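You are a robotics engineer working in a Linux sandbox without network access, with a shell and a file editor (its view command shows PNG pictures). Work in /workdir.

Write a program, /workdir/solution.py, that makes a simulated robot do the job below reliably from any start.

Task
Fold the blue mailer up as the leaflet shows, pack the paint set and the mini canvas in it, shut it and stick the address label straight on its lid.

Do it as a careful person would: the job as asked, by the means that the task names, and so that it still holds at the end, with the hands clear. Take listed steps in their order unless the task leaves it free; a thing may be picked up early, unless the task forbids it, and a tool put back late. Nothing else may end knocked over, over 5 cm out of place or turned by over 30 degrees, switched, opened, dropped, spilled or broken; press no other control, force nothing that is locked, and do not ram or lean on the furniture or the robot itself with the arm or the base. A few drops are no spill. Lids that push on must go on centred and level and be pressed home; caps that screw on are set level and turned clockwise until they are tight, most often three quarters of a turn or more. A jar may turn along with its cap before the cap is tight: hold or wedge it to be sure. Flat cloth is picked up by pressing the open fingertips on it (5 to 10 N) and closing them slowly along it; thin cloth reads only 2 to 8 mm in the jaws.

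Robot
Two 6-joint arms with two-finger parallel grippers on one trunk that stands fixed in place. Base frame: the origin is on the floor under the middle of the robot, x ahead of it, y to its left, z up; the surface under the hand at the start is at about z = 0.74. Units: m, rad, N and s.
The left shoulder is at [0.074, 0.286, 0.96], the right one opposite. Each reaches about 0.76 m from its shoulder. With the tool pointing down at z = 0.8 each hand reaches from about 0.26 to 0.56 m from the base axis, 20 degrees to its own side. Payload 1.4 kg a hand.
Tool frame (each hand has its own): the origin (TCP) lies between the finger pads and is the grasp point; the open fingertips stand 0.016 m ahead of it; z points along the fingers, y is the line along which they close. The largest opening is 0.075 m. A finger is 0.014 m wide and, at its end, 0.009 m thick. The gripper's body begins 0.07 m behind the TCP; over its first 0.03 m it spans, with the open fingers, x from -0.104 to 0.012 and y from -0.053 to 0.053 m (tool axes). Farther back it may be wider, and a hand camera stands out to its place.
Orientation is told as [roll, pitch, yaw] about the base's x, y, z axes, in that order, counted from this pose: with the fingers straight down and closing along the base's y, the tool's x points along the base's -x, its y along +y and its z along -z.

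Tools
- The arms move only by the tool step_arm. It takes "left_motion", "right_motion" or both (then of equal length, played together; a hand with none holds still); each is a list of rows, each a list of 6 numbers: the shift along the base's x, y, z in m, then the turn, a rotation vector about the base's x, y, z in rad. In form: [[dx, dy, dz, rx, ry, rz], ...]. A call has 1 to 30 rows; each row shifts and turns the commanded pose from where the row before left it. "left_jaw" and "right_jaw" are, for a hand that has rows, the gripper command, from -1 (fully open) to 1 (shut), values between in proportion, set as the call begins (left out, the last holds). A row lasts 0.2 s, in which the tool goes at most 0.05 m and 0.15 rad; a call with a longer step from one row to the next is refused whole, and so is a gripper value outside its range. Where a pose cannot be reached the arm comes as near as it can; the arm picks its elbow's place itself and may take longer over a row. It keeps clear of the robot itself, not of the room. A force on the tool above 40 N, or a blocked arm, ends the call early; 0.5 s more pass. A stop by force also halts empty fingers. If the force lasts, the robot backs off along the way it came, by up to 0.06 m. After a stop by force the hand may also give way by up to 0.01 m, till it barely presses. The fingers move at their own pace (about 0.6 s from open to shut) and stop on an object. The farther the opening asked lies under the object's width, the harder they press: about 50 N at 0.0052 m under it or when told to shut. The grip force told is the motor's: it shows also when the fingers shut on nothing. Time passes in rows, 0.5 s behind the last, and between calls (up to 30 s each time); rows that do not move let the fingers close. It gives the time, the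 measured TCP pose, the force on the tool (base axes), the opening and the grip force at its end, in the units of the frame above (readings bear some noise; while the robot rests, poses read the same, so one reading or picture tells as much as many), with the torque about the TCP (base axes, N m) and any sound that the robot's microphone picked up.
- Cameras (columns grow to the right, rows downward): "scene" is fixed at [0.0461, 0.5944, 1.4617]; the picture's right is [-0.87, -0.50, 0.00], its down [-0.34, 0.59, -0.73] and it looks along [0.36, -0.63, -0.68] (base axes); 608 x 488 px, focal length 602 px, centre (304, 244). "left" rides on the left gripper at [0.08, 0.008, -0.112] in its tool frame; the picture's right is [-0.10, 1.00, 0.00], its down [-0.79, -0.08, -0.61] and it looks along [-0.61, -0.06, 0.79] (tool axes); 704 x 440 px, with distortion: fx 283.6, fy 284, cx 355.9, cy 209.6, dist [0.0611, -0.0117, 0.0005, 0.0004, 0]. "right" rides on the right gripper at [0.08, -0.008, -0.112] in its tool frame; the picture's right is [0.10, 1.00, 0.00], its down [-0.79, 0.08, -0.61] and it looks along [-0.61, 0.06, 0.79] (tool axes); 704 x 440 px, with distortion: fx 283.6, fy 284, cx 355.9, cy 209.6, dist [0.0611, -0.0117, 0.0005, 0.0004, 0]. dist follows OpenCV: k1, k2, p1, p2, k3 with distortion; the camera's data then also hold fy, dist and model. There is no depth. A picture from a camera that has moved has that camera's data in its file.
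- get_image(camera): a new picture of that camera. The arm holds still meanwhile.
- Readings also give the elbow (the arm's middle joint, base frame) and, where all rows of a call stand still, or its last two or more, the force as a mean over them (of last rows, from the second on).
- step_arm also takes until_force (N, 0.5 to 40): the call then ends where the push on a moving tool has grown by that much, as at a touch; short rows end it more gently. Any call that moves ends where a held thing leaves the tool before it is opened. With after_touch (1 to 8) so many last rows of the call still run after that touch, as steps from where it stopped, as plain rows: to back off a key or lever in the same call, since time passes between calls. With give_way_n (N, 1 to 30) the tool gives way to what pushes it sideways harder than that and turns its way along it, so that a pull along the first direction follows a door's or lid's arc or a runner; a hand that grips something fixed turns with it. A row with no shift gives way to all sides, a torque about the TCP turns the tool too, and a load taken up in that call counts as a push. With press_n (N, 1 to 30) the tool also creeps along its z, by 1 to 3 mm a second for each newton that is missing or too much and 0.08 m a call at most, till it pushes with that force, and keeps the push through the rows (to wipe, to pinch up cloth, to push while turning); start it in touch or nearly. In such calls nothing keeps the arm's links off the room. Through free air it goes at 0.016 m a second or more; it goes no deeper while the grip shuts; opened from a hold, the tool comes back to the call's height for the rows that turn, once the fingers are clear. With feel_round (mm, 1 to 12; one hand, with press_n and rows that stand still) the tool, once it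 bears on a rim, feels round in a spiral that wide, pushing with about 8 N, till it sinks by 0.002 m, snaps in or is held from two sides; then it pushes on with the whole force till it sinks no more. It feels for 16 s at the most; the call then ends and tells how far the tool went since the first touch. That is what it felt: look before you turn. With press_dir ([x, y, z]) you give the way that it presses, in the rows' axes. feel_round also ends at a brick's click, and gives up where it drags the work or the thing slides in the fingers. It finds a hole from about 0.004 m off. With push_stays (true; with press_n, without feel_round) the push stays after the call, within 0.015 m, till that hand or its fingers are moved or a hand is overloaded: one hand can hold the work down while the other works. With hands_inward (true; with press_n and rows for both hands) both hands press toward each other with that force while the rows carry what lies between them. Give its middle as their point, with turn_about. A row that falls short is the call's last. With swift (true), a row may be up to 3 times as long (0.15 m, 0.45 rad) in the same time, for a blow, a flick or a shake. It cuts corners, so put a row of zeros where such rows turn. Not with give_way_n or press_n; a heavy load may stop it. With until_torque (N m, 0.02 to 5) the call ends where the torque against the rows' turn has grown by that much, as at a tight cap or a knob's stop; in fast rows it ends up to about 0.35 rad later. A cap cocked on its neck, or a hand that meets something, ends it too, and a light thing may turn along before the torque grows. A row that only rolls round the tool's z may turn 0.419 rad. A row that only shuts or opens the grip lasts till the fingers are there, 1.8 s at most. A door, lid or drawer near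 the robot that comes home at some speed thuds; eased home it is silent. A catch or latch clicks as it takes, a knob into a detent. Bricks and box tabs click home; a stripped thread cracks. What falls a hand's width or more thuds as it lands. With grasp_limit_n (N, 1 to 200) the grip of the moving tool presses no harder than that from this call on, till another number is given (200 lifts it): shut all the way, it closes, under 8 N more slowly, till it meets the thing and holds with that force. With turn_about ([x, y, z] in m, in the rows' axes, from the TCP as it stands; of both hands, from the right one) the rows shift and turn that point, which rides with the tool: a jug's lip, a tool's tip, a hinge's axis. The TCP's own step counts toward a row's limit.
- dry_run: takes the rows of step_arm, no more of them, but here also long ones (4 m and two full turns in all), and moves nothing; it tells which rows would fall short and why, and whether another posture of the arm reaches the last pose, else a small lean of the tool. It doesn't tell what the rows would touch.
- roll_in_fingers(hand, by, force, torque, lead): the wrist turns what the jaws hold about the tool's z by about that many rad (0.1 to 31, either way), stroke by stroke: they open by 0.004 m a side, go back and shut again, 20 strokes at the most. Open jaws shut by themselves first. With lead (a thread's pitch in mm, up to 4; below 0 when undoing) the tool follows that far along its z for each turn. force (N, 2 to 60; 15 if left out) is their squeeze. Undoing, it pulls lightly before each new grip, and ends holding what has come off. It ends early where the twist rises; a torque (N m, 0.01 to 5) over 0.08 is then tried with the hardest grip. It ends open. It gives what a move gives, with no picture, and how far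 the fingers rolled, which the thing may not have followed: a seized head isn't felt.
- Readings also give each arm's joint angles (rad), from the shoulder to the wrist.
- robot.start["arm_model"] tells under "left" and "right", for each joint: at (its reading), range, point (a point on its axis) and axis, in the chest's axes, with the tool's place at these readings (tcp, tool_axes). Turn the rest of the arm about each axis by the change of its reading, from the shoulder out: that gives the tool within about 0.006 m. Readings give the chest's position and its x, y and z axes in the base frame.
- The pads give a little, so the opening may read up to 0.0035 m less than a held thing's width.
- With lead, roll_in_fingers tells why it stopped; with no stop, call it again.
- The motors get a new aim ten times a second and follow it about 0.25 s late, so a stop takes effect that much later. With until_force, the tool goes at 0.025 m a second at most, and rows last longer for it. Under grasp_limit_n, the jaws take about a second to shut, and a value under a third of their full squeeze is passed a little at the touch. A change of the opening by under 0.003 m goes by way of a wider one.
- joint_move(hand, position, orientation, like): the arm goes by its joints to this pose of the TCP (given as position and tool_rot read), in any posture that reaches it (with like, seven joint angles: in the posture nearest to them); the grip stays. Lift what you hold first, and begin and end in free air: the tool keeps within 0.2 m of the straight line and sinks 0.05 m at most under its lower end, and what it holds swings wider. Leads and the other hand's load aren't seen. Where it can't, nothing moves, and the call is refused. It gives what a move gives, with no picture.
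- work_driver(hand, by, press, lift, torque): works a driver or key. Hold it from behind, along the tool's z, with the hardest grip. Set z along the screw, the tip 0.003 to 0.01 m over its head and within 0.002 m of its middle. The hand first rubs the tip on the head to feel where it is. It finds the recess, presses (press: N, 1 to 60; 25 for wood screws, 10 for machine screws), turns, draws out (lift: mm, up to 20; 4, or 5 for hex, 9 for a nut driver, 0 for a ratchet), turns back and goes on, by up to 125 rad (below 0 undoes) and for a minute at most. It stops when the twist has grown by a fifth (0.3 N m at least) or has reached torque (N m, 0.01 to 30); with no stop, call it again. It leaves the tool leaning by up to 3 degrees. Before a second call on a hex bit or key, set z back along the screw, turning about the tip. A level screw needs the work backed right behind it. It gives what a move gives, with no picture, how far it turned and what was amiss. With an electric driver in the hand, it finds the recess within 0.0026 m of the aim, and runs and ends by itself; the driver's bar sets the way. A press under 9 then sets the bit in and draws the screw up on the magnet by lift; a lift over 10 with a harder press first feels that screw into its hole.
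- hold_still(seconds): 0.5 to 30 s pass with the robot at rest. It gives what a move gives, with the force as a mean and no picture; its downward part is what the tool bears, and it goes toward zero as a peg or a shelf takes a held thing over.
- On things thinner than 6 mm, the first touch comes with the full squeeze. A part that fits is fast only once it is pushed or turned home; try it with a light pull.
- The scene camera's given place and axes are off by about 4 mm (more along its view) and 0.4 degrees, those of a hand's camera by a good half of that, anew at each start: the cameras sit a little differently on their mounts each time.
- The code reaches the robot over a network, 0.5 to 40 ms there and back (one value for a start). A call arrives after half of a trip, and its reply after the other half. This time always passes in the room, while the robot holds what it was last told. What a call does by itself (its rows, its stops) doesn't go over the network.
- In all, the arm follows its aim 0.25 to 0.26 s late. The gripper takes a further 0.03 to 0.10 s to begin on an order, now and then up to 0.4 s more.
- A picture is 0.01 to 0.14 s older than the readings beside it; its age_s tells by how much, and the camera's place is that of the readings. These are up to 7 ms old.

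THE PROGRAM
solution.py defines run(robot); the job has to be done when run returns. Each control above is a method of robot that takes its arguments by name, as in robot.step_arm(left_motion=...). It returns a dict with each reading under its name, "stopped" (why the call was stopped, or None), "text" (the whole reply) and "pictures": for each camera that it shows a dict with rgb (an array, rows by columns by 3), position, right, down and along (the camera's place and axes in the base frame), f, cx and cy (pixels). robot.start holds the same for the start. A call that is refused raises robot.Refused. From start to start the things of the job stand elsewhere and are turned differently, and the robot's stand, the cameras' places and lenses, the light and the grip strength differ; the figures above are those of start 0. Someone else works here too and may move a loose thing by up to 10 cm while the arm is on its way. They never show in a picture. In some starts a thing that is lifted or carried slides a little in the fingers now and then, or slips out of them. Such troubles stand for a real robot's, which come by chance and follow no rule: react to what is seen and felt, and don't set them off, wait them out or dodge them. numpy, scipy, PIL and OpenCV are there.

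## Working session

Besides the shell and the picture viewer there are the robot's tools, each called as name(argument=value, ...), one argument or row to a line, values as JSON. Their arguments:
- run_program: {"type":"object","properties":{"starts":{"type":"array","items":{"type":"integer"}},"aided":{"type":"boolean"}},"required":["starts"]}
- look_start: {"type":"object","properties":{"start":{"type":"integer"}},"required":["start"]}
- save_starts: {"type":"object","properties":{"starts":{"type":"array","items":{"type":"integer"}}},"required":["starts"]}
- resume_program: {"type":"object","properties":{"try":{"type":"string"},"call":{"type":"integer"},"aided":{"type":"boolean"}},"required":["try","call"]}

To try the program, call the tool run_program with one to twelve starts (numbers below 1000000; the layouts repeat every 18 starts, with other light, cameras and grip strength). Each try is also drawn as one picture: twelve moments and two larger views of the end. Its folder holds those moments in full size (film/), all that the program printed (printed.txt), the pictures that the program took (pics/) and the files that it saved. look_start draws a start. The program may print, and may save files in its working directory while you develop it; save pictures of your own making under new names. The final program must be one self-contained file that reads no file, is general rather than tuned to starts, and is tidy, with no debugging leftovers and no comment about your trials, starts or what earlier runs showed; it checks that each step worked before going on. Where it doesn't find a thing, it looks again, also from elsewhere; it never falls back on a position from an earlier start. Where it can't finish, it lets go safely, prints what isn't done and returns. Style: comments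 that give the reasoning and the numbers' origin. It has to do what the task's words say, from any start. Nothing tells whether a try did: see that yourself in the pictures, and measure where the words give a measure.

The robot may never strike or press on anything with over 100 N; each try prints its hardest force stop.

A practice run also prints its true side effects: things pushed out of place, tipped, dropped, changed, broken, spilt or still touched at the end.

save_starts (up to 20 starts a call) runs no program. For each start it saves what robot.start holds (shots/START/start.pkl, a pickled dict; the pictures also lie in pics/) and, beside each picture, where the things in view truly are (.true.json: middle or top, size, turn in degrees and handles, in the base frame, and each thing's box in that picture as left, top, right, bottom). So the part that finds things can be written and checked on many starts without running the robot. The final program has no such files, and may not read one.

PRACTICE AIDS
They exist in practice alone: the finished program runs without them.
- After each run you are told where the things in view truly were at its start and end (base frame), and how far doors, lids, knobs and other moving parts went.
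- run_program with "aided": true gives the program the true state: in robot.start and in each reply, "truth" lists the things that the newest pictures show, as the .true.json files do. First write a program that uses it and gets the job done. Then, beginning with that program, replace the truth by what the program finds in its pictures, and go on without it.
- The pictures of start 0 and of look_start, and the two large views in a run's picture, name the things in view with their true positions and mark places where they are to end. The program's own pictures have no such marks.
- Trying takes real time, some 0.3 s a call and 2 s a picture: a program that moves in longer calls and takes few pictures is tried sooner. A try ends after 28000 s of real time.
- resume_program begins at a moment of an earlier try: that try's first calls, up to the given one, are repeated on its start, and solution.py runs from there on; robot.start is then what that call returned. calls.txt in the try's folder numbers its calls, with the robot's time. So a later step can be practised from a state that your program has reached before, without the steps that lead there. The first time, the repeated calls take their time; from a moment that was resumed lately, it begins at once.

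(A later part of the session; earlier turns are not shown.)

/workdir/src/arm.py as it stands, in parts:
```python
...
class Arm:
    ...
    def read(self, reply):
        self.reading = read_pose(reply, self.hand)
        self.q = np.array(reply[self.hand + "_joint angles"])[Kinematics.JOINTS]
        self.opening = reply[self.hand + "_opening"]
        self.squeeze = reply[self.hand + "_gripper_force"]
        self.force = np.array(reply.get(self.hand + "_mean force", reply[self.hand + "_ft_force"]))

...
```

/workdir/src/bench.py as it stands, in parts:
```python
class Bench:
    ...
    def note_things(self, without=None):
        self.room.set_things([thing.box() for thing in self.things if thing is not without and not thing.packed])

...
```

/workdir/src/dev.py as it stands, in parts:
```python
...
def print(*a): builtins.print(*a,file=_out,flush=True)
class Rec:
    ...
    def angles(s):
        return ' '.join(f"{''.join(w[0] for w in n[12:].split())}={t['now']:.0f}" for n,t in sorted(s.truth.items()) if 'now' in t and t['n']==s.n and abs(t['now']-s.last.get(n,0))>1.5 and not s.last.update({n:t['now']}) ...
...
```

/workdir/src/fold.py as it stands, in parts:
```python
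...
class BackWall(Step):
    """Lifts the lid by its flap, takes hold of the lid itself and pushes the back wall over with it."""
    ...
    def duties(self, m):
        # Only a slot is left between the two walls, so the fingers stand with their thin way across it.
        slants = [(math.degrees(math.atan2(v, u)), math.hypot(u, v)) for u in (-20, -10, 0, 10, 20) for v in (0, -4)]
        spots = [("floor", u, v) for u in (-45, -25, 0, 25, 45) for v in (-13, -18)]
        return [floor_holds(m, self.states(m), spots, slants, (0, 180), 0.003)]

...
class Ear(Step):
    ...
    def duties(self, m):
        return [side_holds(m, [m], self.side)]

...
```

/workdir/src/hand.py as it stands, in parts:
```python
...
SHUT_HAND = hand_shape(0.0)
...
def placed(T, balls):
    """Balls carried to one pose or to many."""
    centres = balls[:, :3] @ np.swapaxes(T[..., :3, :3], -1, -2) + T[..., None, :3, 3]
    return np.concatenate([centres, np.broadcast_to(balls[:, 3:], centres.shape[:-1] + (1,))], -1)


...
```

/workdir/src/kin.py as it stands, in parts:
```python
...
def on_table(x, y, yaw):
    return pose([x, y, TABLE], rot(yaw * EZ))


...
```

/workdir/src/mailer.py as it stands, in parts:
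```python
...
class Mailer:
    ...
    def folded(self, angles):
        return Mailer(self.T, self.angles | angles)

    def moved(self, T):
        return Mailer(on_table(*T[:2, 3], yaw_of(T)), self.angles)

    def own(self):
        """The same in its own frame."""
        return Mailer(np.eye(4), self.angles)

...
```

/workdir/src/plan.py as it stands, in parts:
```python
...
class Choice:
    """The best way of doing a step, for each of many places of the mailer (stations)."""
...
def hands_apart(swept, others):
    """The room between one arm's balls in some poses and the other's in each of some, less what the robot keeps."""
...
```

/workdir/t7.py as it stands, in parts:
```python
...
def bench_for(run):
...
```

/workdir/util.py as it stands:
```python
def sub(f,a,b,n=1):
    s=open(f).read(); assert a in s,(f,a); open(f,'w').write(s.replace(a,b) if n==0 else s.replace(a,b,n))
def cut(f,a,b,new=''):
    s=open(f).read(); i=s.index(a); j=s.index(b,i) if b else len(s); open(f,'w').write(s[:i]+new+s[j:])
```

```bash
cd /workdir && grep -h -B3 "fold the back wall" runs/083_*/out.txt | grep -E "station|fold the back" | cut -c1-130 | head -24; diff old/src_083/plan.py src/plan.py | head -120
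```

```text
station [0.35 0.15] -170 [11.21] 37.389
-- fold the back wall right (25, 1, -20) (('floor', 25, -18), (-21.80140948635181, 10.770329614269007), 0)
station [ 0.51 -0.01] 51 [11.88] 34.389
-- fold the back wall left (-25, -1, 20) (('floor', -45, -18), (-158.19859051364818, 10.770329614269007), 180)
station [0.5  0.08] 137 [11.88] 31.975
-- fold the back wall right (25, 1, 0) (('floor', 45, -18), (-21.80140948635181, 10.770329614269007), 0)
station [ 0.46 -0.02] 156 [11.88] 34.56
-- fold the back wall right (25, 1, -20) (('floor', 45, -18), (-21.80140948635181, 10.770329614269007), 0)
station [0.45 0.01] 179 [11.21] 38.539
-- fold the back wall right (25, 1, -20) (('floor', 25, -18), (-21.80140948635181, 10.770329614269007), 0)
station [0.35 0.13] -174 [11.21] 41.293
-- fold the back wall right (25, 1, -20) (('floor', 25, -18), (-21.80140948635181, 10.770329614269007), 0)
station [ 0.44 -0.06] 162 [11.88] 36.414
-- fold the back wall right (25, 1, -20) (('floor', 45, -18), (-21.80140948635181, 10.770329614269007), 0)
station [ 0.35 -0.22] -14 [11.88] 41.413
-- fold the back wall left (-25, -1, 20) (('floor', -45, -18), (-158.19859051364818, 10.770329614269007), 180)
station [0.39 0.17] -160 [11.21] 39.728
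-- fold the back wall right (25, 1, -20) (('floor', 25, -18), (-21.80140948635181, 10.770329614269007), 0)
station [ 0.5  -0.01] 46 [11.21] 31.243
-- fold the back wall left (-25, -1, 20) (('floor', -45, -18), (-158.19859051364818, 10.770329614269007), 180)
99c99
<     def __init__(self, poses, shape, how, cost=0.0, presses=False, only=None, shared=slice(None)):
---
>     def __init__(self, poses, shape, how, cost=0.0, presses=False, only=None, shared=(slice(None),)):
103c103
<         self.shared = shared     # the poses at which the other hand is there too
---
>         self.shared = shared     # for each duty of the other hand, the poses at which it is there too
127,128c127,129
<     def holds(self, m):
<         return None
---
>     def duties(self, m):
>         """For each thing that the other hand has to do in turn, the holds that would serve."""
>         return []
132a134,137
>     def sequel(self, m):
>         """Steps of which one has to be possible afterwards at the same station, and the mailer as they find it."""
>         return [], m
> 
137,139c142,146
<     def __init__(self, step, bench):
<         self.step, self.m, self.room, self.arms = step, bench.mailer.own(), bench.room, bench.arms
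<         self.ways, self.holds = step.ways(self.m), step.holds(self.m)
---
>     def __init__(self, step, bench, m=None):
>         self.step, self.m, self.room, self.arms = step, m or bench.mailer.own(), bench.room, bench.arms
>         self.ways, self.duties, self.hand_gaps = step.ways(self.m), step.duties(self.m), {}
>         steps, after = step.sequel(self.m)
>         self.sequel = [Choice(later, bench, after) for later in steps]
151c158
<         self.work = self.values(self.ways, self.space > TIGHT, room, self.holds is None)
---
>         self.work = self.values(self.ways, self.space > TIGHT, not self.duties)
158,161c165,173
<         self.value = self.work.max((0, 1))
<         if self.holds is not None:
<             self.hold = self.values(self.holds, self.value > TIGHT, room, False)
<             self.value = np.minimum(self.work.max(1), self.hold.max(1)[::-1]).max(0)
---
>         by_arm, self.holding = self.work.max(1), []
>         for holds in self.duties:
>             self.holding.append(self.values(holds, by_arm.max(0) > TIGHT, False))
>             by_arm = np.minimum(by_arm, self.holding[-1].max(1)[::-1])
>         self.value = by_arm.max(0)
>         for later in self.sequel:
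>             later.weigh(stations)
>         if self.sequel:
>             self.value = np.minimum(self.value, np.max([later.value for later in self.sequel], 0))
163c175
<     def values(self, ways, wanted, room, alone):
---
>     def values(self, ways, wanted, alone):
167c179
<             gap = np.minimum(way.clearance(arm, self.stations[wanted], room, alone), self.space[wanted])
---
>             gap = np.minimum(way.clearance(arm, self.stations[wanted], self.room, alone), self.space[wanted])
172,175c184,186
<         """At one station: the value, the working arm and its way, the holding arm and its way."""
<         best = (-1.0, None, None, None, None)
<         S = self.stations[k]
<         for flat in np.argsort(-self.work[..., k], None)[:12]:
---
>         """At one station: the value, the working arm and its way, the other arm and its hold for each duty."""
>         best = (-1.0,)
>         for flat in np.argsort(-self.work[..., k], None)[:24]:
177,195c188,196
<             value = self.work[a, w, k]
<             if value <= max(best[0], TIGHT):
<                 break
<             arm, way, other = self.arms[a], self.ways[w], self.arms[1 - a]
<             if self.holds is None:
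<                 return value, arm, way, None, None
<             swept = arm.kin.shape(S @ way.poses[way.shared], way.shape).reshape(-1, 4)
<             small, large = swept[swept[:, 3] < 0.01], swept[swept[:, 3] >= 0.01]
<             tree = cKDTree(small[:, :3])
<             for h in np.argsort(-self.hold[1 - a, :, k])[:40]:
<                 if self.hold[1 - a, h, k] <= max(best[0], TIGHT):
<                     break
<                 balls = other.kin.shape(S @ self.holds[h].poses[-1], SHUT_HAND)
<                 distance, nearest = tree.query(balls[:, :3])
<                 # The robot itself keeps its hands 0.012 m apart.
<                 apart = min((distance - balls[:, 3] - small[nearest, 3]).min() - 0.007, gap_between(large, balls) - 0.003)
<                 both = min(value, self.hold[1 - a, h, k], apart)
<                 if both > best[0]:
<                     best = (both, arm, way, other, self.holds[h])
---
>             value, holds = self.work[a, w, k], []
>             for duty in range(len(self.duties)):
>                 if value > max(best[0], TIGHT):
>                     value, hold = self.beside(a, w, duty, k, max(best[0], TIGHT), value)
>                     holds.append(hold)
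>             if value > max(best[0], TIGHT):
>                 best = (value, self.arms[a], self.ways[w], self.arms[1 - a], *holds)
>         if self.sequel and best[0] > TIGHT:
>             best = (min(best[0], max(later.best(k)[0] for later in self.sequel)), *best[1:])
196a198,227
> 
>     def beside(self, a, w, duty, k, least, enough):
>         """The best hold for a duty beside a way of the working arm, and its value."""
>         way, holds, S = self.ways[w], self.duties[duty], self.stations[k]
>         poses = way.poses[way.shared[duty]]
>         if (w, duty) not in self.hand_gaps:
>             self.hand_gaps[w, duty] = hands_apart(placed(poses, way.shape), placed(np.array([h.poses[-1] for h in holds]), SHUT_HAND))
>         hopes = np.minimum(self.holding[duty][1 - a, :, k], self.hand_gaps[w, duty])
>         order = np.argsort(-hopes)[:30]
>         order = order[hopes[order] > least]
>         if not len(order):
>             return -1.0, None
>         # The forearms, unlike the hands, lie differently at each station.
>         swept = self.arms[a].kin.shape(S @ poses, way.shape)
>         balls = self.arms[1 - a].kin.shape(S @ np.array([holds[h].poses[-1] for h in order]), SHUT_HAND)
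>         hand = len(SHUT_HAND)
>         values = np.min([hopes[order], hands_apart(swept[:, hand:], balls), hands_apart(swept[:, OUTERMOST], balls[:, hand:])], 0)
>         return min(values.max(), enough), holds[order[values.argmax()]]
> 
> 
> def hands_apart(swept, others):
>     """The room between one arm's balls in some poses and the other's in each of some, less what the robot keeps."""
>     swept = swept.reshape(-1, 4)
```

```bash
cd /workdir && diff <(sed -n '/class BackWall/,/def run/p' old/src_083/fold.py) <(sed -n '/class BackWall/,/def run/p' src/fold.py); cat > t9.py <<'E'
import sys; sys.argv=['x']
src=open('t7.py').read().split("if __name__")[0]; exec(src)
b=bench_for('074_start0')
for t in b.goods: t.packed=True
b.note_things()
for front in (90,95):
  m=b.mailer.own().folded({'front':front,'tuck':64}|{(k,s):v for s in (1,-1) for k,v in (('front ear',86),('top',37),('inner',37),('wing',64))})
  b.mailer=m.moved(on_table(0.38,0.05,math.radians(5)))
  c=Choice(BackWall(),b); print(len(c.ways),[len(d) for d in c.duties])
  for w,way in enumerate(c.ways):
    g=hands_apart(placed(way.poses[way.shared[0]],way.shape),placed(np.array([h.poses[-1] for h in c.duties[0]]),SHUT_HAND))
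    print(way.how,c.work[:,w,0]*1000,round(g.max()*1000,1),c.duties[0][g.argmax()].how,c.holding[0][:,g.argmax(),0]*1000)
E
python3 t9.py
```

```text
20c20
<     def holds(self, m):
---
>     def duties(self, m):
23,24c23,24
<         return floor_holds(m, self.states(m), [("floor", u, v) for u in (-45, -25, 0, 25, 45) for v in (-13, -18)], slants,
<                            (0, 180), 0.003)
---
>         spots = [("floor", u, v) for u in (-45, -25, 0, 25, 45) for v in (-13, -18)]
>         return [floor_holds(m, self.states(m), spots, slants, (0, 180), 0.003)]
35c35
<                 ways.append(Way(poses, AJAR_HAND, (u, flip, tilt), abs(tilt) * 1e-4, shared=slice(-2)))
---
>                 ways.append(Way(poses, AJAR_HAND, (u, flip, tilt), abs(tilt) * 1e-4, shared=[slice(-2)]))
12 [48]
(-25, 1, 0) [ -90.63 -100.  ] 13.4 (('floor', 45, -18), (-11.309932474020213, 20.396078054371138), 0) [-104.41 -104.41]
(-25, 1, -20) [ -82.04 -102.  ] 12.4 (('floor', 45, -18), (-11.309932474020213, 20.396078054371138), 0) [-104.41 -104.41]
(-25, 1, 20) [-110.04 -102.  ] 14.5 (('floor', 45, -18), (-11.309932474020213, 20.396078054371138), 0) [-104.41 -104.41]
(-25, -1, 0) [  19.2 -100. ] 13.8 (('floor', 45, -18), (-11.309932474020213, 20.396078054371138), 0) [-104.41 -104.41]
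(-25, -1, -20) [   0.25 -102.  ] 11.0 (('floor', 45, -18), (-11.309932474020213, 20.396078054371138), 0) [-104.41 -104.41]
(-25, -1, 20) [  12.38 -102.  ] 14.8 (('floor', 45, -18), (-11.309932474020213, 20.396078054371138), 0) [-104.41 -104.41]
(25, 1, 0) [ -93.74 -100.  ] 13.8 (('floor', -45, -18), (-168.6900675259798, 20.396078054371138), 180) [22.59 22.59]
(25, 1, -20) [ -83.61 -102.  ] 14.8 (('floor', -45, -18), (-168.6900675259798, 20.396078054371138), 180) [22.59 22.59]
(25, 1, 20) [-105.89 -102.  ] 11.0 (('floor', -45, -18), (-168.6900675259798, 20.396078054371138), 180) [22.59 22.59]
(25, -1, 0) [  -5.5 -100. ] 13.4 (('floor', -45, -18), (-168.6900675259798, 20.396078054371138), 180) [22.59 22.59]
(25, -1, -20) [  -1.97 -102.  ] 14.5 (('floor', -45, -18), (-168.6900675259798, 20.396078054371138), 180) [22.59 22.59]
(25, -1, 20) [   8.15 -102.  ] 12.4 (('floor', -45, -18), (-168.6900675259798, 20.396078054371138), 180) [22.59 22.59]
12 [30]
(-25, 1, 0) [ -90.63 -100.  ] 9.2 (('floor', 45, -13), (-11.309932474020213, 20.396078054371138), 0) [-105.32 -105.32]
(-25, 1, -20) [ -82.04 -102.  ] 8.4 (('floor', 45, -13), (-11.309932474020213, 20.396078054371138), 0) [-105.32 -105.32]
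(-25, 1, 20) [-110.04 -102.  ] 10.3 (('floor', 45, -13), (-11.309932474020213, 20.396078054371138), 0) [-105.32 -105.32]
(-25, -1, 0) [  19.2 -100. ] 9.4 (('floor', 45, -13), (-11.309932474020213, 20.396078054371138), 0) [-105.32 -105.32]
(-25, -1, -20) [   0.25 -102.  ] 6.4 (('floor', -25, -13), (-11.309932474020213, 20.396078054371138), 0) [-39.82 -51.01]
(-25, -1, 20) [  12.38 -102.  ] 10.7 (('floor', 45, -13), (-11.309932474020213, 20.396078054371138), 0) [-105.32 -105.32]
(25, 1, 0) [ -93.74 -100.  ] 9.4 (('floor', -45, -13), (-168.6900675259798, 20.396078054371138), 180) [21.68 21.68]
(25, 1, -20) [ -83.61 -102.  ] 10.7 (('floor', -45, -13), (-168.6900675259798, 20.396078054371138), 180) [21.68 21.68]
(25, 1, 20) [-105.89 -102.  ] 6.4 (('floor', 25, -13), (-168.6900675259798, 20.396078054371138), 180) [23.36 23.36]
(25, -1, 0) [  -5.5 -100. ] 9.2 (('floor', -45, -13), (-168.6900675259798, 20.396078054371138), 180) [21.68 21.68]
(25, -1, -20) [  -1.97 -102.  ] 10.3 (('floor', -45, -13), (-168.6900675259798, 20.396078054371138), 180) [21.68 21.68]
(25, -1, 20) [   8.15 -102.  ] 8.4 (('floor', -45, -13), (-168.6900675259798, 20.396078054371138), 180) [21.68 21.68]
```

```bash
cd /workdir && python3 - <<'E'
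exec(open('util.py').read())
sub('src/fold.py','''        spots = [("floor", u, v) for u in (-45, -25, 0, 25, 45) for v in (-13, -18)]
''','''        spots = [("floor", u, v) for u in (-45, -25, 0, 25, 45) for v in (-13, -18)]
        m = m.folded({"front": min(m.angles["front"], 91)})   # it yields to their taper
''')
E
cp -r src old/src_084; free -m | head -2; df -h /workdir | tail -1; ./b e54
```

```text
               total        used        free      shared  buff/cache   available
Mem:            3987         352        3564          13         296        3634
/dev/vda        252G  6.9G   75G   9% /
```

run_program(
  starts=[54,55,56,57,58,59,60,61,62,64],
  aided=true,
)

```text
start 54: the program ran to its end; ended at 443 s after 342 calls; force stops 2, the hardest at 40 N; side effects: none; picture: runs/084_start54/film.png
truly, at the start (base frame, m): blue mailer middle [0.345, -0.013, 0.742], turned -101.0 degrees; paint set middle [0.382, -0.266, 0.751], turned 119.0 degrees; blue mailer inside top [0.349, -0.014, 0.743], turned -101.0 degrees; mini canvas middle [0.498, -0.33, 0.748], turned 44.0 degrees; address label middle [0.452, 0.339, 0.815], turned -77.0 degrees; blue mailer right inner wall middle [0.31, -0.192, 0.742], turned to -0.0 degrees (shut 90.0, open 0.0); blue mailer right wall top middle [0.316, -0.161, 0.742], turned to -0.0 degrees (shut 90.0, open 0.0); blue mailer right outer wall middle [0.322, -0.129, 0.742], turned to 0.0 degrees (shut 90.0, open 0.0); blue mailer right back ear middle [0.4, -0.132, 0.741], turned to 0.0 degrees (shut 90.0, open 0.0); blue mailer right front ear middle [0.249, -0.102, 0.742], turned to -0.0 degrees (shut 90.0, open 0.0); blue mailer right lid wing middle [0.479, -0.139, 0.741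], turned to 0.0 degrees (shut 90.0, open 0.0); blue mailer left front ear middle [0.289, 0.106, 0.742], turned to -0.0 degrees (shut 90.0, open 0.0); blue mailer front wall middle [0.268, 0.002, 0.742], turned to -0.0 degrees (shut 90.0, open 0.0); blue mailer back wall middle [0.422, -0.028, 0.741], turned to 0.0 degrees (shut 90.0, open 0.0); blue mailer left outer wall middle [0.367, 0.103, 0.742], turned to -0.0 degrees (shut 90.0, open 0.0); blue mailer left wall top middle [0.374, 0.135, 0.742], turned to -0.0 degrees (shut 90.0, open 0.0)
truly, at the end (base frame, m): blue mailer middle [0.431, 0.033, 0.742], turned 25.0 degrees; paint set middle [0.532, -0.479, 0.749], turned -90.0 degrees; blue mailer inside top [0.429, 0.037, 0.743], turned 25.0 degrees; mini canvas middle [0.451, -0.403, 0.748], turned -29.0 degrees; address label middle [0.452, 0.339, 0.815], turned -77.0 degrees; easel cheek middle [0.331, -0.458, 0.827], turned -90.0 degrees; easel cheek middle [0.331, -0.5, 0.827], turned -90.0 degrees; easel parts holder middle [0.33, -0.5, 0.749], turned -90.0 degrees; cross bar middle [0.33, -0.542, 0.764], turned 0.0 degrees; blue mailer tuck flap middle [0.342, 0.228, 0.765], turned to 64.2 degrees (shut 90.0, open 0.0); leaflet middle [0.698, -0.615, 0.873], turned -90.0 degrees; easel foot middle [0.325, -0.685, 0.752], turned -90.0 degrees; label feeder middle [0.499, 0.35, 0.777], turned -77.0 degrees; blue mailer right lid wing middle [0.433, 0.205, 0.763], turned to 98.5 degrees (shut 90.0, open 0.0); blue mailer left front ear middle [0.364, -0.064, 0.77], turned to -41.5 degrees (shut 90.0, open 0.0); blue mailer lid middle [0.366, 0.175, 0.742], turned to 0.0 degrees (shut 90.0, open 0.0)
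truly, parts that move: blue mailer right inner wall turns from 90 (shut) to 0 (open) degrees: -0 at the start, -0.1 to 76.8 on the way, 37.4 at the end; blue mailer right wall top turns from 90 (shut) to 0 (open) degrees: -0 at the start, -0 to 74 on the way, 35.4 at the end; blue mailer right outer wall turns from 90 (shut) to 0 (open) degrees: 0 at the start, -0.3 to 0.7 on the way, 0.1 at the end; blue mailer right back ear turns from 90 (shut) to 0 (open) degrees: 0 at the start, 0 to 0.4 on the way, 0.4 at the end; blue mailer right front ear turns from 90 (shut) to 0 (open) degrees: -0 at the start, -73.4 to 0.3 on the way, -41.5 at the end; blue mailer right lid wing turns from 90 (shut) to 0 (open) degrees: 0 at the start, 0 to 164.3 on the way, 98.5 at the end; blue mailer left front ear turns from 90 (shut) to 0 (open) degrees: -0 at the start, -73.4 to 0.6 on the way, -41.5 at the end; blue mailer front wall turns from 90 (shut) to 0 (open) degrees: -0 at the start, -0 to 159.4 on the way, 93.6 at the end
EXC

start 55: the program ran to its end; ended at 1409 s after 921 calls; force stops 3, the hardest at 40 N; side effects: none; picture: runs/084_start55/film.png
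truly, at the start (base frame, m): blue mailer middle [0.409, -0.075, 0.742], turned -122.0 degrees; paint set middle [0.563, -0.297, 0.751], turned 105.0 degrees; blue mailer inside top [0.412, -0.078, 0.743], turned -122.0 degrees; mini canvas middle [0.362, -0.344, 0.748], turned -175.0 degrees; address label middle [0.458, 0.213, 0.815], turned -119.0 degrees; blue mailer front wall middle [0.343, -0.033, 0.741], turned to 0.0 degrees (shut 90.0, open 0.0); blue mailer right inner wall middle [0.311, -0.23, 0.742], turned to -0.0 degrees (shut 90.0, open 0.0); blue mailer right wall top middle [0.328, -0.203, 0.742], turned to -0.0 degrees (shut 90.0, open 0.0); blue mailer right outer wall middle [0.346, -0.175, 0.741], turned to 0.0 degrees (shut 90.0, open 0.0); blue mailer left front ear middle [0.401, 0.056, 0.742], turned to -0.0 degrees (shut 90.0, open 0.0); blue mailer right front ear middle [0.287, -0.124, 0.741], turned to 0.0 degrees (shut 90.0, open 0.0); blue mailer right back ear middle [0.417, -0.206, 0.741], turned to 0.0 degrees (shut 90.0, open 0.0); blue mailer left outer wall middle [0.472, 0.024, 0.742], turned to -0.0 degrees (shut 90.0, open 0.0); blue mailer right lid wing middle [0.487, -0.242, 0.741], turned to 0.0 degrees (shut 90.0, open 0.0); blue mailer left wall top middle [0.49, 0.052, 0.742], turned to -0.0 degrees (shut 90.0, open 0.0); blue mailer back wall middle [0.475, -0.118, 0.742], turned to 0.0 degrees (shut 90.0, open 0.0)
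truly, at the end (base frame, m): blue mailer middle [0.345, -0.103, 0.741], turned 66.0 degrees; paint set middle [0.519, -0.486, 0.749], turned 179.0 degrees; blue mailer inside top [0.342, -0.102, 0.743], turned 66.0 degrees; mini canvas middle [0.362, -0.344, 0.748], turned -175.0 degrees; address label middle [0.458, 0.213, 0.815], turned -119.0 degrees; blue mailer right inner wall middle [0.385, -0.015, 0.803], turned to 72.6 degrees (shut 90.0, open 0.0); blue mailer right lid wing middle [0.301, -0.001, 0.842], turned to 95.1 degrees (shut 90.0, open 0.0); blue mailer right back ear middle [0.354, -0.013, 0.77], turned to 86.2 degrees (shut 90.0, open 0.0); blue mailer right wall top middle [0.396, 0.01, 0.792], turned to 38.5 degrees (shut 90.0, open 0.0); blue mailer right outer wall middle [0.389, -0.006, 0.765], turned to 52.0 degrees (shut 90.0, open 0.0); blue mailer right front ear middle [0.406, -0.036, 0.77], turned to 86.8 degrees (shut 90.0, open 0.0); blue mailer back wall middle [0.299, -0.083, 0.771], turned to 87.5 degrees (shut 90.0, open 0.0); blue mailer lid middle [0.26, -0.065, 0.824], turned to -58.3 degrees (shut 90.0, open 0.0); blue mailer front wall middle [0.39, -0.123, 0.771], turned to 89.4 degrees (shut 90.0, open 0.0); blue mailer tuck flap middle [0.207, -0.041, 0.866], turned to 20.5 degrees (shut 90.0, open 0.0); blue mailer left lid wing middle [0.238, -0.14, 0.842], turned to 88.3 degrees (shut 90.0, open 0.0)
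truly, parts that move: blue mailer front wall turns from 90 (shut) to 0 (open) degrees: 0 at the start, 0 to 156.7 on the way, 89.4 at the end; blue mailer right inner wall turns from 90 (shut) to 0 (open) degrees: -0 at the start, -0.4 to 123.4 on the way, 72.6 at the end; blue mailer right wall top turns from 90 (shut) to 0 (open) degrees: -0 at the start, -0 to 68 on the way, 38.5 at the end; blue mailer right outer wall turns from 90 (shut) to 0 (open) degrees: 0 at the start, -0.2 to 90.5 on the way, 52 at the end; blue mailer left front ear turns from 90 (shut) to 0 (open) degrees: -0 at the start, -65.8 to 143.2 on the way, 89.4 at the end; blue mailer right front ear turns from 90 (shut) to 0 (open) degrees: 0 at the start, -65.8 to 146.6 on the way, 86.8 at the end; blue mailer right back ear turns from 90 (shut) to 0 (open) degrees: 0 at the start, -78.8 to 145.6 on the way, 86.2 at the end; blue mailer left outer wall turns from 90 (shut) to 0 (open) degrees: -0 at the start, -0.3 to 90.4 on the way, 89.5 at the end
EXC

start 56: the program ran to its end; ended at 1280 s after 878 calls; force stops 11, the hardest at 53 N; side effects: none; picture: runs/084_start56/film.png
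truly, at the start (base frame, m): blue mailer middle [0.362, -0.122, 0.742], turned -110.0 degrees; paint set middle [0.399, -0.403, 0.749], turned 56.0 degrees; blue mailer inside top [0.365, -0.123, 0.743], turned -110.0 degrees; mini canvas middle [0.26, -0.441, 0.748], turned -75.0 degrees; address label middle [0.471, 0.217, 0.815], turned -59.0 degrees; blue mailer left front ear middle [0.326, 0.005, 0.742], turned to -0.0 degrees (shut 90.0, open 0.0); blue mailer front wall middle [0.288, -0.095, 0.742], turned to -0.0 degrees (shut 90.0, open 0.0); blue mailer right inner wall middle [0.298, -0.293, 0.742], turned to -0.0 degrees (shut 90.0, open 0.0); blue mailer right wall top middle [0.309, -0.263, 0.742], turned to -0.0 degrees (shut 90.0, open 0.0); blue mailer left outer wall middle [0.403, -0.011, 0.742], turned to -0.0 degrees (shut 90.0, open 0.0); blue mailer right outer wall middle [0.321, -0.232, 0.742], turned to -0.0 degrees (shut 90.0, open 0.0); blue mailer left wall top middle [0.414, 0.02, 0.742], turned to -0.0 degrees (shut 90.0, open 0.0); blue mailer right front ear middle [0.252, -0.195, 0.742], turned to -0.0 degrees (shut 90.0, open 0.0); blue mailer left inner wall middle [0.425, 0.05, 0.742], turned to -0.0 degrees (shut 90.0, open 0.0); blue mailer right back ear middle [0.397, -0.248, 0.742], turned to -0.0 degrees (shut 90.0, open 0.0); blue mailer left back ear middle [0.471, -0.049, 0.742], turned to -0.0 degrees (shut 90.0, open 0.0)
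truly, at the end (base frame, m): blue mailer middle [0.376, -0.016, 0.741], turned 122.0 degrees; paint set middle [0.374, -0.016, 0.752], turned 123.0 degrees; blue mailer inside top [0.373, -0.019, 0.743], turned 122.0 degrees; mini canvas middle [0.375, -0.016, 0.769], turned 123.0 degrees; address label middle [0.363, 0.005, 0.778], turned -46.0 degrees; easel cheek middle [0.331, -0.558, 0.827], turned -90.0 degrees; easel cheek middle [0.331, -0.6, 0.827], turned -90.0 degrees; easel parts holder middle [0.33, -0.6, 0.749], turned -90.0 degrees; cross bar middle [0.33, -0.642, 0.764], turned 0.0 degrees; blue mailer left lid wing middle [0.337, -0.135, 0.835], turned to 82.8 degrees (shut 90.0, open 0.0); blue mailer tuck flap middle [0.247, -0.097, 0.855], turned to 61.6 degrees (shut 90.0, open 0.0); label feeder middle [0.512, 0.242, 0.777], turned -59.0 degrees; blue mailer lid middle [0.289, -0.071, 0.815], turned to -63.6 degrees (shut 90.0, open 0.0); blue mailer left back ear middle [0.394, -0.106, 0.772], turned to 89.3 degrees (shut 90.0, open 0.0); blue mailer left wall top middle [0.421, -0.089, 0.801], turned to 80.7 degrees (shut 90.0, open 0.0); blue mailer right wall top middle [0.331, 0.056, 0.801], turned to 79.4 degrees (shut 90.0, open 0.0)
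truly, parts that move: blue mailer left front ear turns from 90 (shut) to 0 (open) degrees: -0 at the start, -75.5 to 147 on the way, 89.3 at the end; blue mailer front wall turns from 90 (shut) to 0 (open) degrees: -0 at the start, -0 to 160.1 on the way, 83.7 at the end; blue mailer right inner wall turns from 90 (shut) to 0 (open) degrees: -0 at the start, -0.7 to 115.9 on the way, 99.8 at the end; blue mailer right wall top turns from 90 (shut) to 0 (open) degrees: -0 at the start, -0 to 80.7 on the way, 79.4 at the end; blue mailer left outer wall turns from 90 (shut) to 0 (open) degrees: -0 at the start, -2.4 to 90.1 on the way, 89.5 at the end; blue mailer right outer wall turns from 90 (shut) to 0 (open) degrees: -0 at the start, -0.4 to 90.2 on the way, 89.5 at the end; blue mailer left wall top turns from 90 (shut) to 0 (open) degrees: -0 at the start, -0.3 to 97.5 on the way, 80.7 at the end; blue mailer right front ear turns from 90 (shut) to 0 (open) degrees: -0 at the start, -75.5 to 144.9 on the way, 89.4 at the end

start 57: the program ran to its end; ended at 824 s after 551 calls; force stops 4, the hardest at 42 N; side effects: none; picture: runs/084_start57/film.png
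truly, at the start (base frame, m): blue mailer middle [0.438, -0.005, 0.742], turned 53.0 degrees; paint set middle [0.485, -0.377, 0.749], turned -128.0 degrees; blue mailer inside top [0.435, -0.002, 0.743], turned 53.0 degrees; mini canvas middle [0.346, -0.29, 0.748], turned 64.0 degrees; address label middle [0.406, 0.266, 0.815], turned -107.0 degrees; blue mailer lid middle [0.314, 0.089, 0.742], turned to -0.0 degrees (shut 90.0, open 0.0); blue mailer tuck flap middle [0.255, 0.133, 0.742], turned to 0.0 degrees (shut 90.0, open 0.0); blue mailer left inner wall middle [0.327, -0.15, 0.742], turned to -0.0 degrees (shut 90.0, open 0.0); blue mailer back wall middle [0.375, 0.043, 0.742], turned to -0.0 degrees (shut 90.0, open 0.0); blue mailer right lid wing middle [0.373, 0.168, 0.742], turned to -0.0 degrees (shut 90.0, open 0.0); blue mailer left wall top middle [0.347, -0.125, 0.742], turned to -0.0 degrees (shut 90.0, open 0.0); blue mailer left front ear middle [0.435, -0.136, 0.742], turned to -0.0 degrees (shut 90.0, open 0.0); blue mailer left lid wing middle [0.255, 0.011, 0.742], turned to -0.0 degrees (shut 90.0, open 0.0); blue mailer left outer wall middle [0.366, -0.099, 0.742], turned to -0.0 degrees (shut 90.0, open 0.0); blue mailer right back ear middle [0.44, 0.126, 0.742], turned to -0.0 degrees (shut 90.0, open 0.0); blue mailer left back ear middle [0.312, -0.043, 0.742], turned to -0.0 degrees (shut 90.0, open 0.0)
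truly, at the end (base frame, m): blue mailer middle [0.327, -0.083, 0.741], turned 93.0 degrees; paint set middle [0.485, -0.377, 0.749], turned -128.0 degrees; blue mailer inside top [0.323, -0.084, 0.743], turned 93.0 degrees; mini canvas middle [0.348, -0.295, 0.748], turned 63.0 degrees; address label middle [0.406, 0.266, 0.815], turned -107.0 degrees; blue mailer left inner wall middle [0.332, -0.182, 0.806], turned to 71.9 degrees (shut 90.0, open 0.0); blue mailer left wall top middle [0.333, -0.208, 0.792], turned to 32.6 degrees (shut 90.0, open 0.0); blue mailer left back ear middle [0.301, -0.172, 0.771], turned to 83.6 degrees (shut 90.0, open 0.0); blue mailer left lid wing middle [0.245, -0.162, 0.841], turned to 96.6 degrees (shut 90.0, open 0.0); blue mailer left outer wall middle [0.332, -0.19, 0.765], turned to 51.9 degrees (shut 90.0, open 0.0); blue mailer left front ear middle [0.36, -0.169, 0.77], turned to 85.1 degrees (shut 90.0, open 0.0); blue mailer back wall middle [0.276, -0.086, 0.771], turned to 84.9 degrees (shut 90.0, open 0.0); blue mailer lid middle [0.231, -0.088, 0.822], turned to -57.5 degrees (shut 90.0, open 0.0); blue mailer front wall middle [0.377, -0.081, 0.771], turned to 88.0 degrees (shut 90.0, open 0.0); blue mailer tuck flap middle [0.172, -0.091, 0.863], turned to 21.1 degrees (shut 90.0, open 0.0); blue mailer right lid wing middle [0.237, -0.01, 0.841], turned to 88.4 degrees (shut 90.0, open 0.0)
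truly, parts that move: blue mailer lid turns from 90 (shut) to 0 (open) degrees: -0 at the start, -103.2 to 9.1 on the way, -57.5 at the end; blue mailer tuck flap turns from 90 (shut) to 0 (open) degrees: 0 at the start, 0 to 128.7 on the way, 21.1 at the end; blue mailer left inner wall turns from 90 (shut) to 0 (open) degrees: -0 at the start, -0.7 to 124.9 on the way, 71.9 at the end; blue mailer back wall turns from 90 (shut) to 0 (open) degrees: -0 at the start, -0.2 to 162.8 on the way, 84.9 at the end; blue mailer right lid wing turns from 90 (shut) to 0 (open) degrees: -0 at the start, -0 to 162 on the way, 88.4 at the end; blue mailer left wall top turns from 90 (shut) to 0 (open) degrees: -0 at the start, -0.1 to 59.8 on the way, 32.6 at the end; blue mailer left front ear turns from 90 (shut) to 0 (open) degrees: -0 at the start, -68.7 to 143.7 on the way, 85.1 at the end; blue mailer left lid wing turns from 90 (shut) to 0 (open) degrees: -0 at the start, -0 to 163.1 on the way, 96.6 at the end
EXC

start 58: the program ran to its end; ended at 1306 s after 865 calls; force stops 15, the hardest at 56 N; side effects: post mailer is still touched; post mailer right inner is still touched; picture: runs/084_start58/film.png
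truly, at the start (base frame, m): blue mailer middle [0.295, -0.082, 0.741], turned -79.0 degrees; paint set middle [0.488, -0.398, 0.749], turned -180.0 degrees; blue mailer inside top [0.298, -0.081, 0.743], turned -79.0 degrees; mini canvas middle [0.471, -0.295, 0.748], turned 128.0 degrees; address label middle [0.465, 0.283, 0.815], turned -108.0 degrees; blue mailer left wall top middle [0.267, 0.066, 0.741], turned to -0.0 degrees (shut 90.0, open 0.0); blue mailer left inner wall middle [0.261, 0.098, 0.741], turned to -0.0 degrees (shut 90.0, open 0.0); blue mailer left outer wall middle [0.273, 0.034, 0.741], turned to -0.0 degrees (shut 90.0, open 0.0); easel cheek middle [0.331, -0.508, 0.827], turned -90.0 degrees; easel cheek middle [0.331, -0.55, 0.827], turned -90.0 degrees; blue mailer left back ear middle [0.351, 0.037, 0.741], turned to 0.0 degrees (shut 90.0, open 0.0); blue mailer left front ear middle [0.199, 0.009, 0.741], turned to -0.0 degrees (shut 90.0, open 0.0); cross bar middle [0.33, -0.592, 0.764], turned 0.0 degrees; blue mailer left lid wing middle [0.429, 0.043, 0.741], turned to 0.0 degrees (shut 90.0, open 0.0); easel parts holder middle [0.33, -0.55, 0.749], turned -90.0 degrees; blue mailer back wall middle [0.372, -0.068, 0.741], turned to -0.0 degrees (shut 90.0, open 0.0)
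truly, at the end (base frame, m): blue mailer middle [0.174, 0.38, 0.829], turned -166.0 degrees; paint set middle [0.488, -0.398, 0.749], turned -180.0 degrees; blue mailer inside top [0.177, 0.377, 0.83], turned -166.0 degrees; mini canvas middle [0.471, -0.295, 0.748], turned 128.0 degrees; address label middle [0.465, 0.284, 0.815], turned -108.0 degrees; blue mailer lid middle [0.276, 0.307, 0.836], turned to -55.8 degrees (shut 90.0, open 0.0); blue mailer back wall middle [0.215, 0.337, 0.832], turned to 85.7 degrees (shut 90.0, open 0.0); blue mailer right lid wing middle [0.285, 0.32, 0.913], turned to 94.4 degrees (shut 90.0, open 0.0); blue mailer front wall middle [0.191, 0.437, 0.832], turned to 86.0 degrees (shut 90.0, open 0.0); blue mailer right inner wall middle [0.226, 0.392, 0.935], turned to 77.6 degrees (shut 90.0, open 0.0); blue mailer right back ear middle [0.203, 0.356, 0.918], turned to 86.1 degrees (shut 90.0, open 0.0); blue mailer tuck flap middle [0.332, 0.261, 0.84], turned to 21.8 degrees (shut 90.0, open 0.0); easel cheek middle [0.331, -0.508, 0.827], turned -90.0 degrees; easel cheek middle [0.331, -0.55, 0.827], turned -90.0 degrees; label feeder middle [0.511, 0.269, 0.777], turned -108.0 degrees; easel parts holder middle [0.33, -0.55, 0.749], turned -90.0 degrees
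truly, parts that move: blue mailer left wall top turns from 90 (shut) to 0 (open) degrees: -0 at the start, -0 to 87.1 on the way, 86.5 at the end; blue mailer left inner wall turns from 90 (shut) to 0 (open) degrees: -0 at the start, -0.4 to 109.8 on the way, 92.8 at the end; blue mailer left outer wall turns from 90 (shut) to 0 (open) degrees: -0 at the start, -0.3 to 90.4 on the way, 89.5 at the end; blue mailer left back ear turns from 90 (shut) to 0 (open) degrees: 0 at the start, -78.8 to 146 on the way, 89.4 at the end; blue mailer left front ear turns from 90 (shut) to 0 (open) degrees: -0 at the start, -31.2 to 142.7 on the way, 89.4 at the end; blue mailer left lid wing turns from 90 (shut) to 0 (open) degrees: 0 at the start, 0 to 160.9 on the way, 90.6 at the end; blue mailer back wall turns from 90 (shut) to 0 (open) degrees: -0 at the start, -0.2 to 163.1 on the way, 85.7 at the end; blue mailer right inner wall turns from 90 (shut) to 0 (open) degrees: -0 at the start, -0.1 to 125.5 on the way, 77.6 at the end
EXC

start 59: the program ran to its end; ended at 1162 s after 738 calls; force stops 0; side effects: post mailer lid is still touched; picture: runs/084_start59/film.png
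truly, at the start (base frame, m): blue mailer middle [0.421, 0.09, 0.741], turned -123.0 degrees; paint set middle [0.453, -0.285, 0.749], turned 134.0 degrees; blue mailer inside top [0.425, 0.088, 0.743], turned -123.0 degrees; mini canvas middle [0.441, -0.152, 0.748], turned 21.0 degrees; address label middle [0.399, 0.395, 0.815], turned -87.0 degrees; blue mailer left front ear middle [0.414, 0.221, 0.741], turned to -0.0 degrees (shut 90.0, open 0.0); blue mailer right inner wall middle [0.322, -0.063, 0.741], turned to -0.0 degrees (shut 90.0, open 0.0); blue mailer right wall top middle [0.34, -0.036, 0.741], turned to -0.0 degrees (shut 90.0, open 0.0); blue mailer front wall middle [0.356, 0.133, 0.741], turned to 0.0 degrees (shut 90.0, open 0.0); blue mailer right outer wall middle [0.358, -0.009, 0.741], turned to -0.0 degrees (shut 90.0, open 0.0); blue mailer left outer wall middle [0.485, 0.19, 0.741], turned to -0.0 degrees (shut 90.0, open 0.0); blue mailer left wall top middle [0.503, 0.217, 0.741], turned to -0.0 degrees (shut 90.0, open 0.0); blue mailer right back ear middle [0.429, -0.041, 0.741], turned to 0.0 degrees (shut 90.0, open 0.0); blue mailer left inner wall middle [0.521, 0.244, 0.741], turned to -0.0 degrees (shut 90.0, open 0.0); blue mailer right front ear middle [0.299, 0.043, 0.741], turned to -0.0 degrees (shut 90.0, open 0.0); label feeder middle [0.447, 0.397, 0.777], turned -87.0 degrees
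truly, at the end (base frame, m): blue mailer middle [0.356, -0.014, 0.741], turned 46.0 degrees; paint set middle [0.355, -0.013, 0.752], turned -134.0 degrees; blue mailer inside top [0.353, -0.012, 0.743], turned 46.0 degrees; mini canvas middle [0.355, -0.013, 0.769], turned 46.0 degrees; address label middle [0.399, 0.395, 0.815], turned -87.0 degrees; blue mailer tuck flap middle [0.397, -0.053, 0.85], turned to 40.6 degrees (shut 90.0, open 0.0); blue mailer right lid wing middle [0.412, 0.039, 0.809], turned to 89.0 degrees (shut 90.0, open 0.0); blue mailer right wall top middle [0.415, 0.047, 0.801], turned to 80.6 degrees (shut 90.0, open 0.0); blue mailer lid middle [0.35, -0.009, 0.827], turned to 54.7 degrees (shut 90.0, open 0.0); blue mailer front wall middle [0.391, -0.048, 0.771], turned to 91.3 degrees (shut 90.0, open 0.0); blue mailer right back ear middle [0.395, 0.066, 0.769], turned to 89.4 degrees (shut 90.0, open 0.0); blue mailer right outer wall middle [0.417, 0.05, 0.771], turned to 89.6 degrees (shut 90.0, open 0.0); blue mailer right inner wall middle [0.412, 0.045, 0.773], turned to 98.6 degrees (shut 90.0, open 0.0); blue mailer left lid wing middle [0.305, -0.073, 0.809], turned to 89.0 degrees (shut 90.0, open 0.0); blue mailer left wall top middle [0.297, -0.076, 0.8], turned to 92.9 degrees (shut 90.0, open 0.0); blue mailer left front ear middle [0.316, -0.095, 0.769], turned to 89.4 degrees (shut 90.0, open 0.0)
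truly, parts that move: blue mailer left front ear turns from 90 (shut) to 0 (open) degrees: -0 at the start, -71.5 to 146.1 on the way, 89.4 at the end; blue mailer right inner wall turns from 90 (shut) to 0 (open) degrees: -0 at the start, -0.5 to 111.4 on the way, 98.6 at the end; blue mailer right wall top turns from 90 (shut) to 0 (open) degrees: -0 at the start, -0 to 94.7 on the way, 80.6 at the end; blue mailer front wall turns from 90 (shut) to 0 (open) degrees: 0 at the start, 0 to 159 on the way, 91.3 at the end; blue mailer right outer wall turns from 90 (shut) to 0 (open) degrees: -0 at the start, -0.3 to 90.4 on the way, 89.6 at the end; blue mailer left outer wall turns from 90 (shut) to 0 (open) degrees: -0 at the start, -0.3 to 90.4 on the way, 89.6 at the end; blue mailer left wall top turns from 90 (shut) to 0 (open) degrees: -0 at the start, -0 to 98 on the way, 92.9 at the end; blue mailer right back ear turns from 90 (shut) to 0 (open) degrees: 0 at the start, -78.8 to 146.1 on the way, 89.4 at the end
EXC

start 60: the program ran to its end; ended at 1349 s after 847 calls; force stops 4, the hardest at 40 N; side effects: post mailer left side is still touched; post mailer left roll is still touched; picture: runs/084_start60/film.png
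truly, at the start (base frame, m): blue mailer middle [0.296, -0.065, 0.741], turned -103.0 degrees; paint set middle [0.489, -0.286, 0.749], turned 37.0 degrees; blue mailer inside top [0.3, -0.066, 0.743], turned -103.0 degrees; mini canvas middle [0.348, -0.342, 0.748], turned -163.0 degrees; address label middle [0.437, 0.217, 0.815], turned -102.0 degrees; blue mailer right inner wall middle [0.256, -0.243, 0.741], turned to -0.0 degrees (shut 90.0, open 0.0); blue mailer right wall top middle [0.263, -0.212, 0.741], turned to -0.0 degrees (shut 90.0, open 0.0); blue mailer right back ear middle [0.348, -0.185, 0.741], turned to 0.0 degrees (shut 90.0, open 0.0); blue mailer right outer wall middle [0.27, -0.18, 0.741], turned to -0.0 degrees (shut 90.0, open 0.0); blue mailer right lid wing middle [0.426, -0.195, 0.741], turned to 0.0 degrees (shut 90.0, open 0.0); blue mailer left front ear middle [0.244, 0.056, 0.741], turned to -0.0 degrees (shut 90.0, open 0.0); blue mailer left outer wall middle [0.322, 0.05, 0.741], turned to -0.0 degrees (shut 90.0, open 0.0); easel cheek middle [0.331, -0.508, 0.827], turned -90.0 degrees; blue mailer left wall top middle [0.329, 0.082, 0.741], turned to -0.0 degrees (shut 90.0, open 0.0); blue mailer left inner wall middle [0.336, 0.114, 0.741], turned to -0.0 degrees (shut 90.0, open 0.0); blue mailer front wall middle [0.22, -0.047, 0.741], turned to 0.0 degrees (shut 90.0, open 0.0)
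truly, at the end (base frame, m): blue mailer middle [0.368, -0.027, 0.741], turned 67.0 degrees; paint set middle [0.364, -0.028, 0.752], turned 68.0 degrees; blue mailer inside top [0.364, -0.026, 0.743], turned 67.0 degrees; address label middle [0.437, 0.217, 0.815], turned -102.0 degrees; blue mailer left wall top middle [0.335, -0.105, 0.801], turned to 78.2 degrees (shut 90.0, open 0.0); blue mailer left lid wing middle [0.339, -0.097, 0.816], turned to 94.5 degrees (shut 90.0, open 0.0); blue mailer left back ear middle [0.309, -0.094, 0.769], turned to 90.0 degrees (shut 90.0, open 0.0); blue mailer left inner wall middle [0.336, -0.102, 0.773], turned to 101.0 degrees (shut 90.0, open 0.0); blue mailer left outer wall middle [0.333, -0.108, 0.771], turned to 90.4 degrees (shut 90.0, open 0.0); blue mailer tuck flap middle [0.41, -0.045, 0.856], turned to 59.3 degrees (shut 90.0, open 0.0); blue mailer lid middle [0.355, -0.022, 0.832], turned to 48.1 degrees (shut 90.0, open 0.0); blue mailer back wall middle [0.323, -0.008, 0.771], turned to 90.1 degrees (shut 90.0, open 0.0); blue mailer front wall middle [0.412, -0.046, 0.771], turned to 91.3 degrees (shut 90.0, open 0.0); blue mailer right lid wing middle [0.399, 0.044, 0.816], turned to 89.0 degrees (shut 90.0, open 0.0); blue mailer right wall top middle [0.401, 0.051, 0.801], turned to 88.9 degrees (shut 90.0, open 0.0); blue mailer right inner wall middle [0.4, 0.048, 0.772], turned to 90.4 degrees (shut 90.0, open 0.0)
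truly, parts that move: blue mailer right inner wall turns from 90 (shut) to 0 (open) degrees: -0 at the start, -0.5 to 108.7 on the way, 90.4 at the end; blue mailer right wall top turns from 90 (shut) to 0 (open) degrees: -0 at the start, -0 to 89.4 on the way, 88.9 at the end; blue mailer right back ear turns from 90 (shut) to 0 (open) degrees: 0 at the start, -78.8 to 144.3 on the way, 89.4 at the end; blue mailer right outer wall turns from 90 (shut) to 0 (open) degrees: -0 at the start, -0.8 to 90.4 on the way, 89.5 at the end; blue mailer right lid wing turns from 90 (shut) to 0 (open) degrees: 0 at the start, 0 to 161.9 on the way, 89 at the end; blue mailer left front ear turns from 90 (shut) to 0 (open) degrees: -0 at the start, -75.7 to 144.9 on the way, 90 at the end; blue mailer left outer wall turns from 90 (shut) to 0 (open) degrees: -0 at the start, -0.3 to 90.4 on the way, 90.4 at the end; blue mailer left wall top turns from 90 (shut) to 0 (open) degrees: -0 at the start, -0 to 82.2 on the way, 78.2 at the end
EXC

start 61: the program ran to its end; ended at 864 s after 592 calls; force stops 1, the hardest at 40 N; side effects: none; picture: runs/084_start61/film.png
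truly, at the start (base frame, m): blue mailer middle [0.362, -0.031, 0.741], turned -110.0 degrees; paint set middle [0.493, -0.265, 0.75], turned 102.0 degrees; blue mailer inside top [0.366, -0.032, 0.743], turned -110.0 degrees; mini canvas middle [0.409, -0.436, 0.748], turned 106.0 degrees; address label middle [0.53, 0.19, 0.815], turned -84.0 degrees; blue mailer right inner wall middle [0.298, -0.202, 0.741], turned to -0.0 degrees (shut 90.0, open 0.0); blue mailer right wall top middle [0.309, -0.172, 0.741], turned to -0.0 degrees (shut 90.0, open 0.0); blue mailer right outer wall middle [0.321, -0.141, 0.741], turned to -0.0 degrees (shut 90.0, open 0.0); blue mailer right front ear middle [0.253, -0.104, 0.741], turned to -0.0 degrees (shut 90.0, open 0.0); blue mailer right back ear middle [0.397, -0.157, 0.741], turned to 0.0 degrees (shut 90.0, open 0.0); blue mailer front wall middle [0.289, -0.004, 0.741], turned to 0.0 degrees (shut 90.0, open 0.0); blue mailer right lid wing middle [0.473, -0.177, 0.741], turned to -0.0 degrees (shut 90.0, open 0.0); blue mailer back wall middle [0.436, -0.058, 0.741], turned to -0.0 degrees (shut 90.0, open 0.0); blue mailer left inner wall middle [0.425, 0.141, 0.741], turned to 0.0 degrees (shut 90.0, open 0.0); blue mailer lid middle [0.508, -0.085, 0.741], turned to -0.0 degrees (shut 90.0, open 0.0); blue mailer left front ear middle [0.327, 0.096, 0.741], turned to -0.0 degrees (shut 90.0, open 0.0)
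truly, at the end (base frame, m): blue mailer middle [0.418, -0.083, 0.741], turned 87.0 degrees; paint set middle [0.543, -0.486, 0.749], turned 149.0 degrees; blue mailer inside top [0.414, -0.083, 0.743], turned 87.0 degrees; mini canvas middle [0.409, -0.436, 0.748], turned 106.0 degrees; address label middle [0.53, 0.19, 0.815], turned -84.0 degrees; blue mailer right inner wall middle [0.424, 0.014, 0.804], turned to 66.2 degrees (shut 90.0, open 0.0); blue mailer right lid wing middle [0.334, -0.001, 0.84], turned to 88.6 degrees (shut 90.0, open 0.0); blue mailer right back ear middle [0.392, 0.005, 0.771], turned to 85.0 degrees (shut 90.0, open 0.0); blue mailer right wall top middle [0.425, 0.042, 0.791], turned to 42.6 degrees (shut 90.0, open 0.0); blue mailer right outer wall middle [0.424, 0.024, 0.765], turned to 51.5 degrees (shut 90.0, open 0.0); blue mailer right front ear middle [0.451, 0.001, 0.77], turned to 87.0 degrees (shut 90.0, open 0.0); blue mailer lid middle [0.321, -0.078, 0.821], turned to -58.6 degrees (shut 90.0, open 0.0); blue mailer back wall middle [0.367, -0.08, 0.771], turned to 84.3 degrees (shut 90.0, open 0.0); blue mailer front wall middle [0.468, -0.086, 0.771], turned to 89.1 degrees (shut 90.0, open 0.0); blue mailer tuck flap middle [0.261, -0.074, 0.86], turned to 20.2 degrees (shut 90.0, open 0.0); blue mailer left lid wing middle [0.326, -0.158, 0.84], turned to 82.0 degrees (shut 90.0, open 0.0)
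truly, parts that move: blue mailer right inner wall turns from 90 (shut) to 0 (open) degrees: -0 at the start, -0.2 to 112.7 on the way, 66.2 at the end; blue mailer right wall top turns from 90 (shut) to 0 (open) degrees: -0 at the start, -0 to 74.4 on the way, 42.6 at the end; blue mailer right outer wall turns from 90 (shut) to 0 (open) degrees: -0 at the start, -0.3 to 90.2 on the way, 51.5 at the end; blue mailer right front ear turns from 90 (shut) to 0 (open) degrees: -0 at the start, -66.8 to 146.8 on the way, 87 at the end; blue mailer right back ear turns from 90 (shut) to 0 (open) degrees: 0 at the start, -78.8 to 143.6 on the way, 85 at the end; blue mailer front wall turns from 90 (shut) to 0 (open) degrees: 0 at the start, 0 to 157.3 on the way, 89.1 at the end; blue mailer right lid wing turns from 90 (shut) to 0 (open) degrees: -0 at the start, -0 to 156.5 on the way, 88.6 at the end; blue mailer back wall turns from 90 (shut) to 0 (open) degrees: -0 at the start, -0.1 to 163.2 on the way, 84.3 at the end
EXC

start 62: the program ran to its end; ended at 1104 s after 716 calls; force stops 7, the hardest at 49 N; side effects: none; picture: runs/084_start62/film.png
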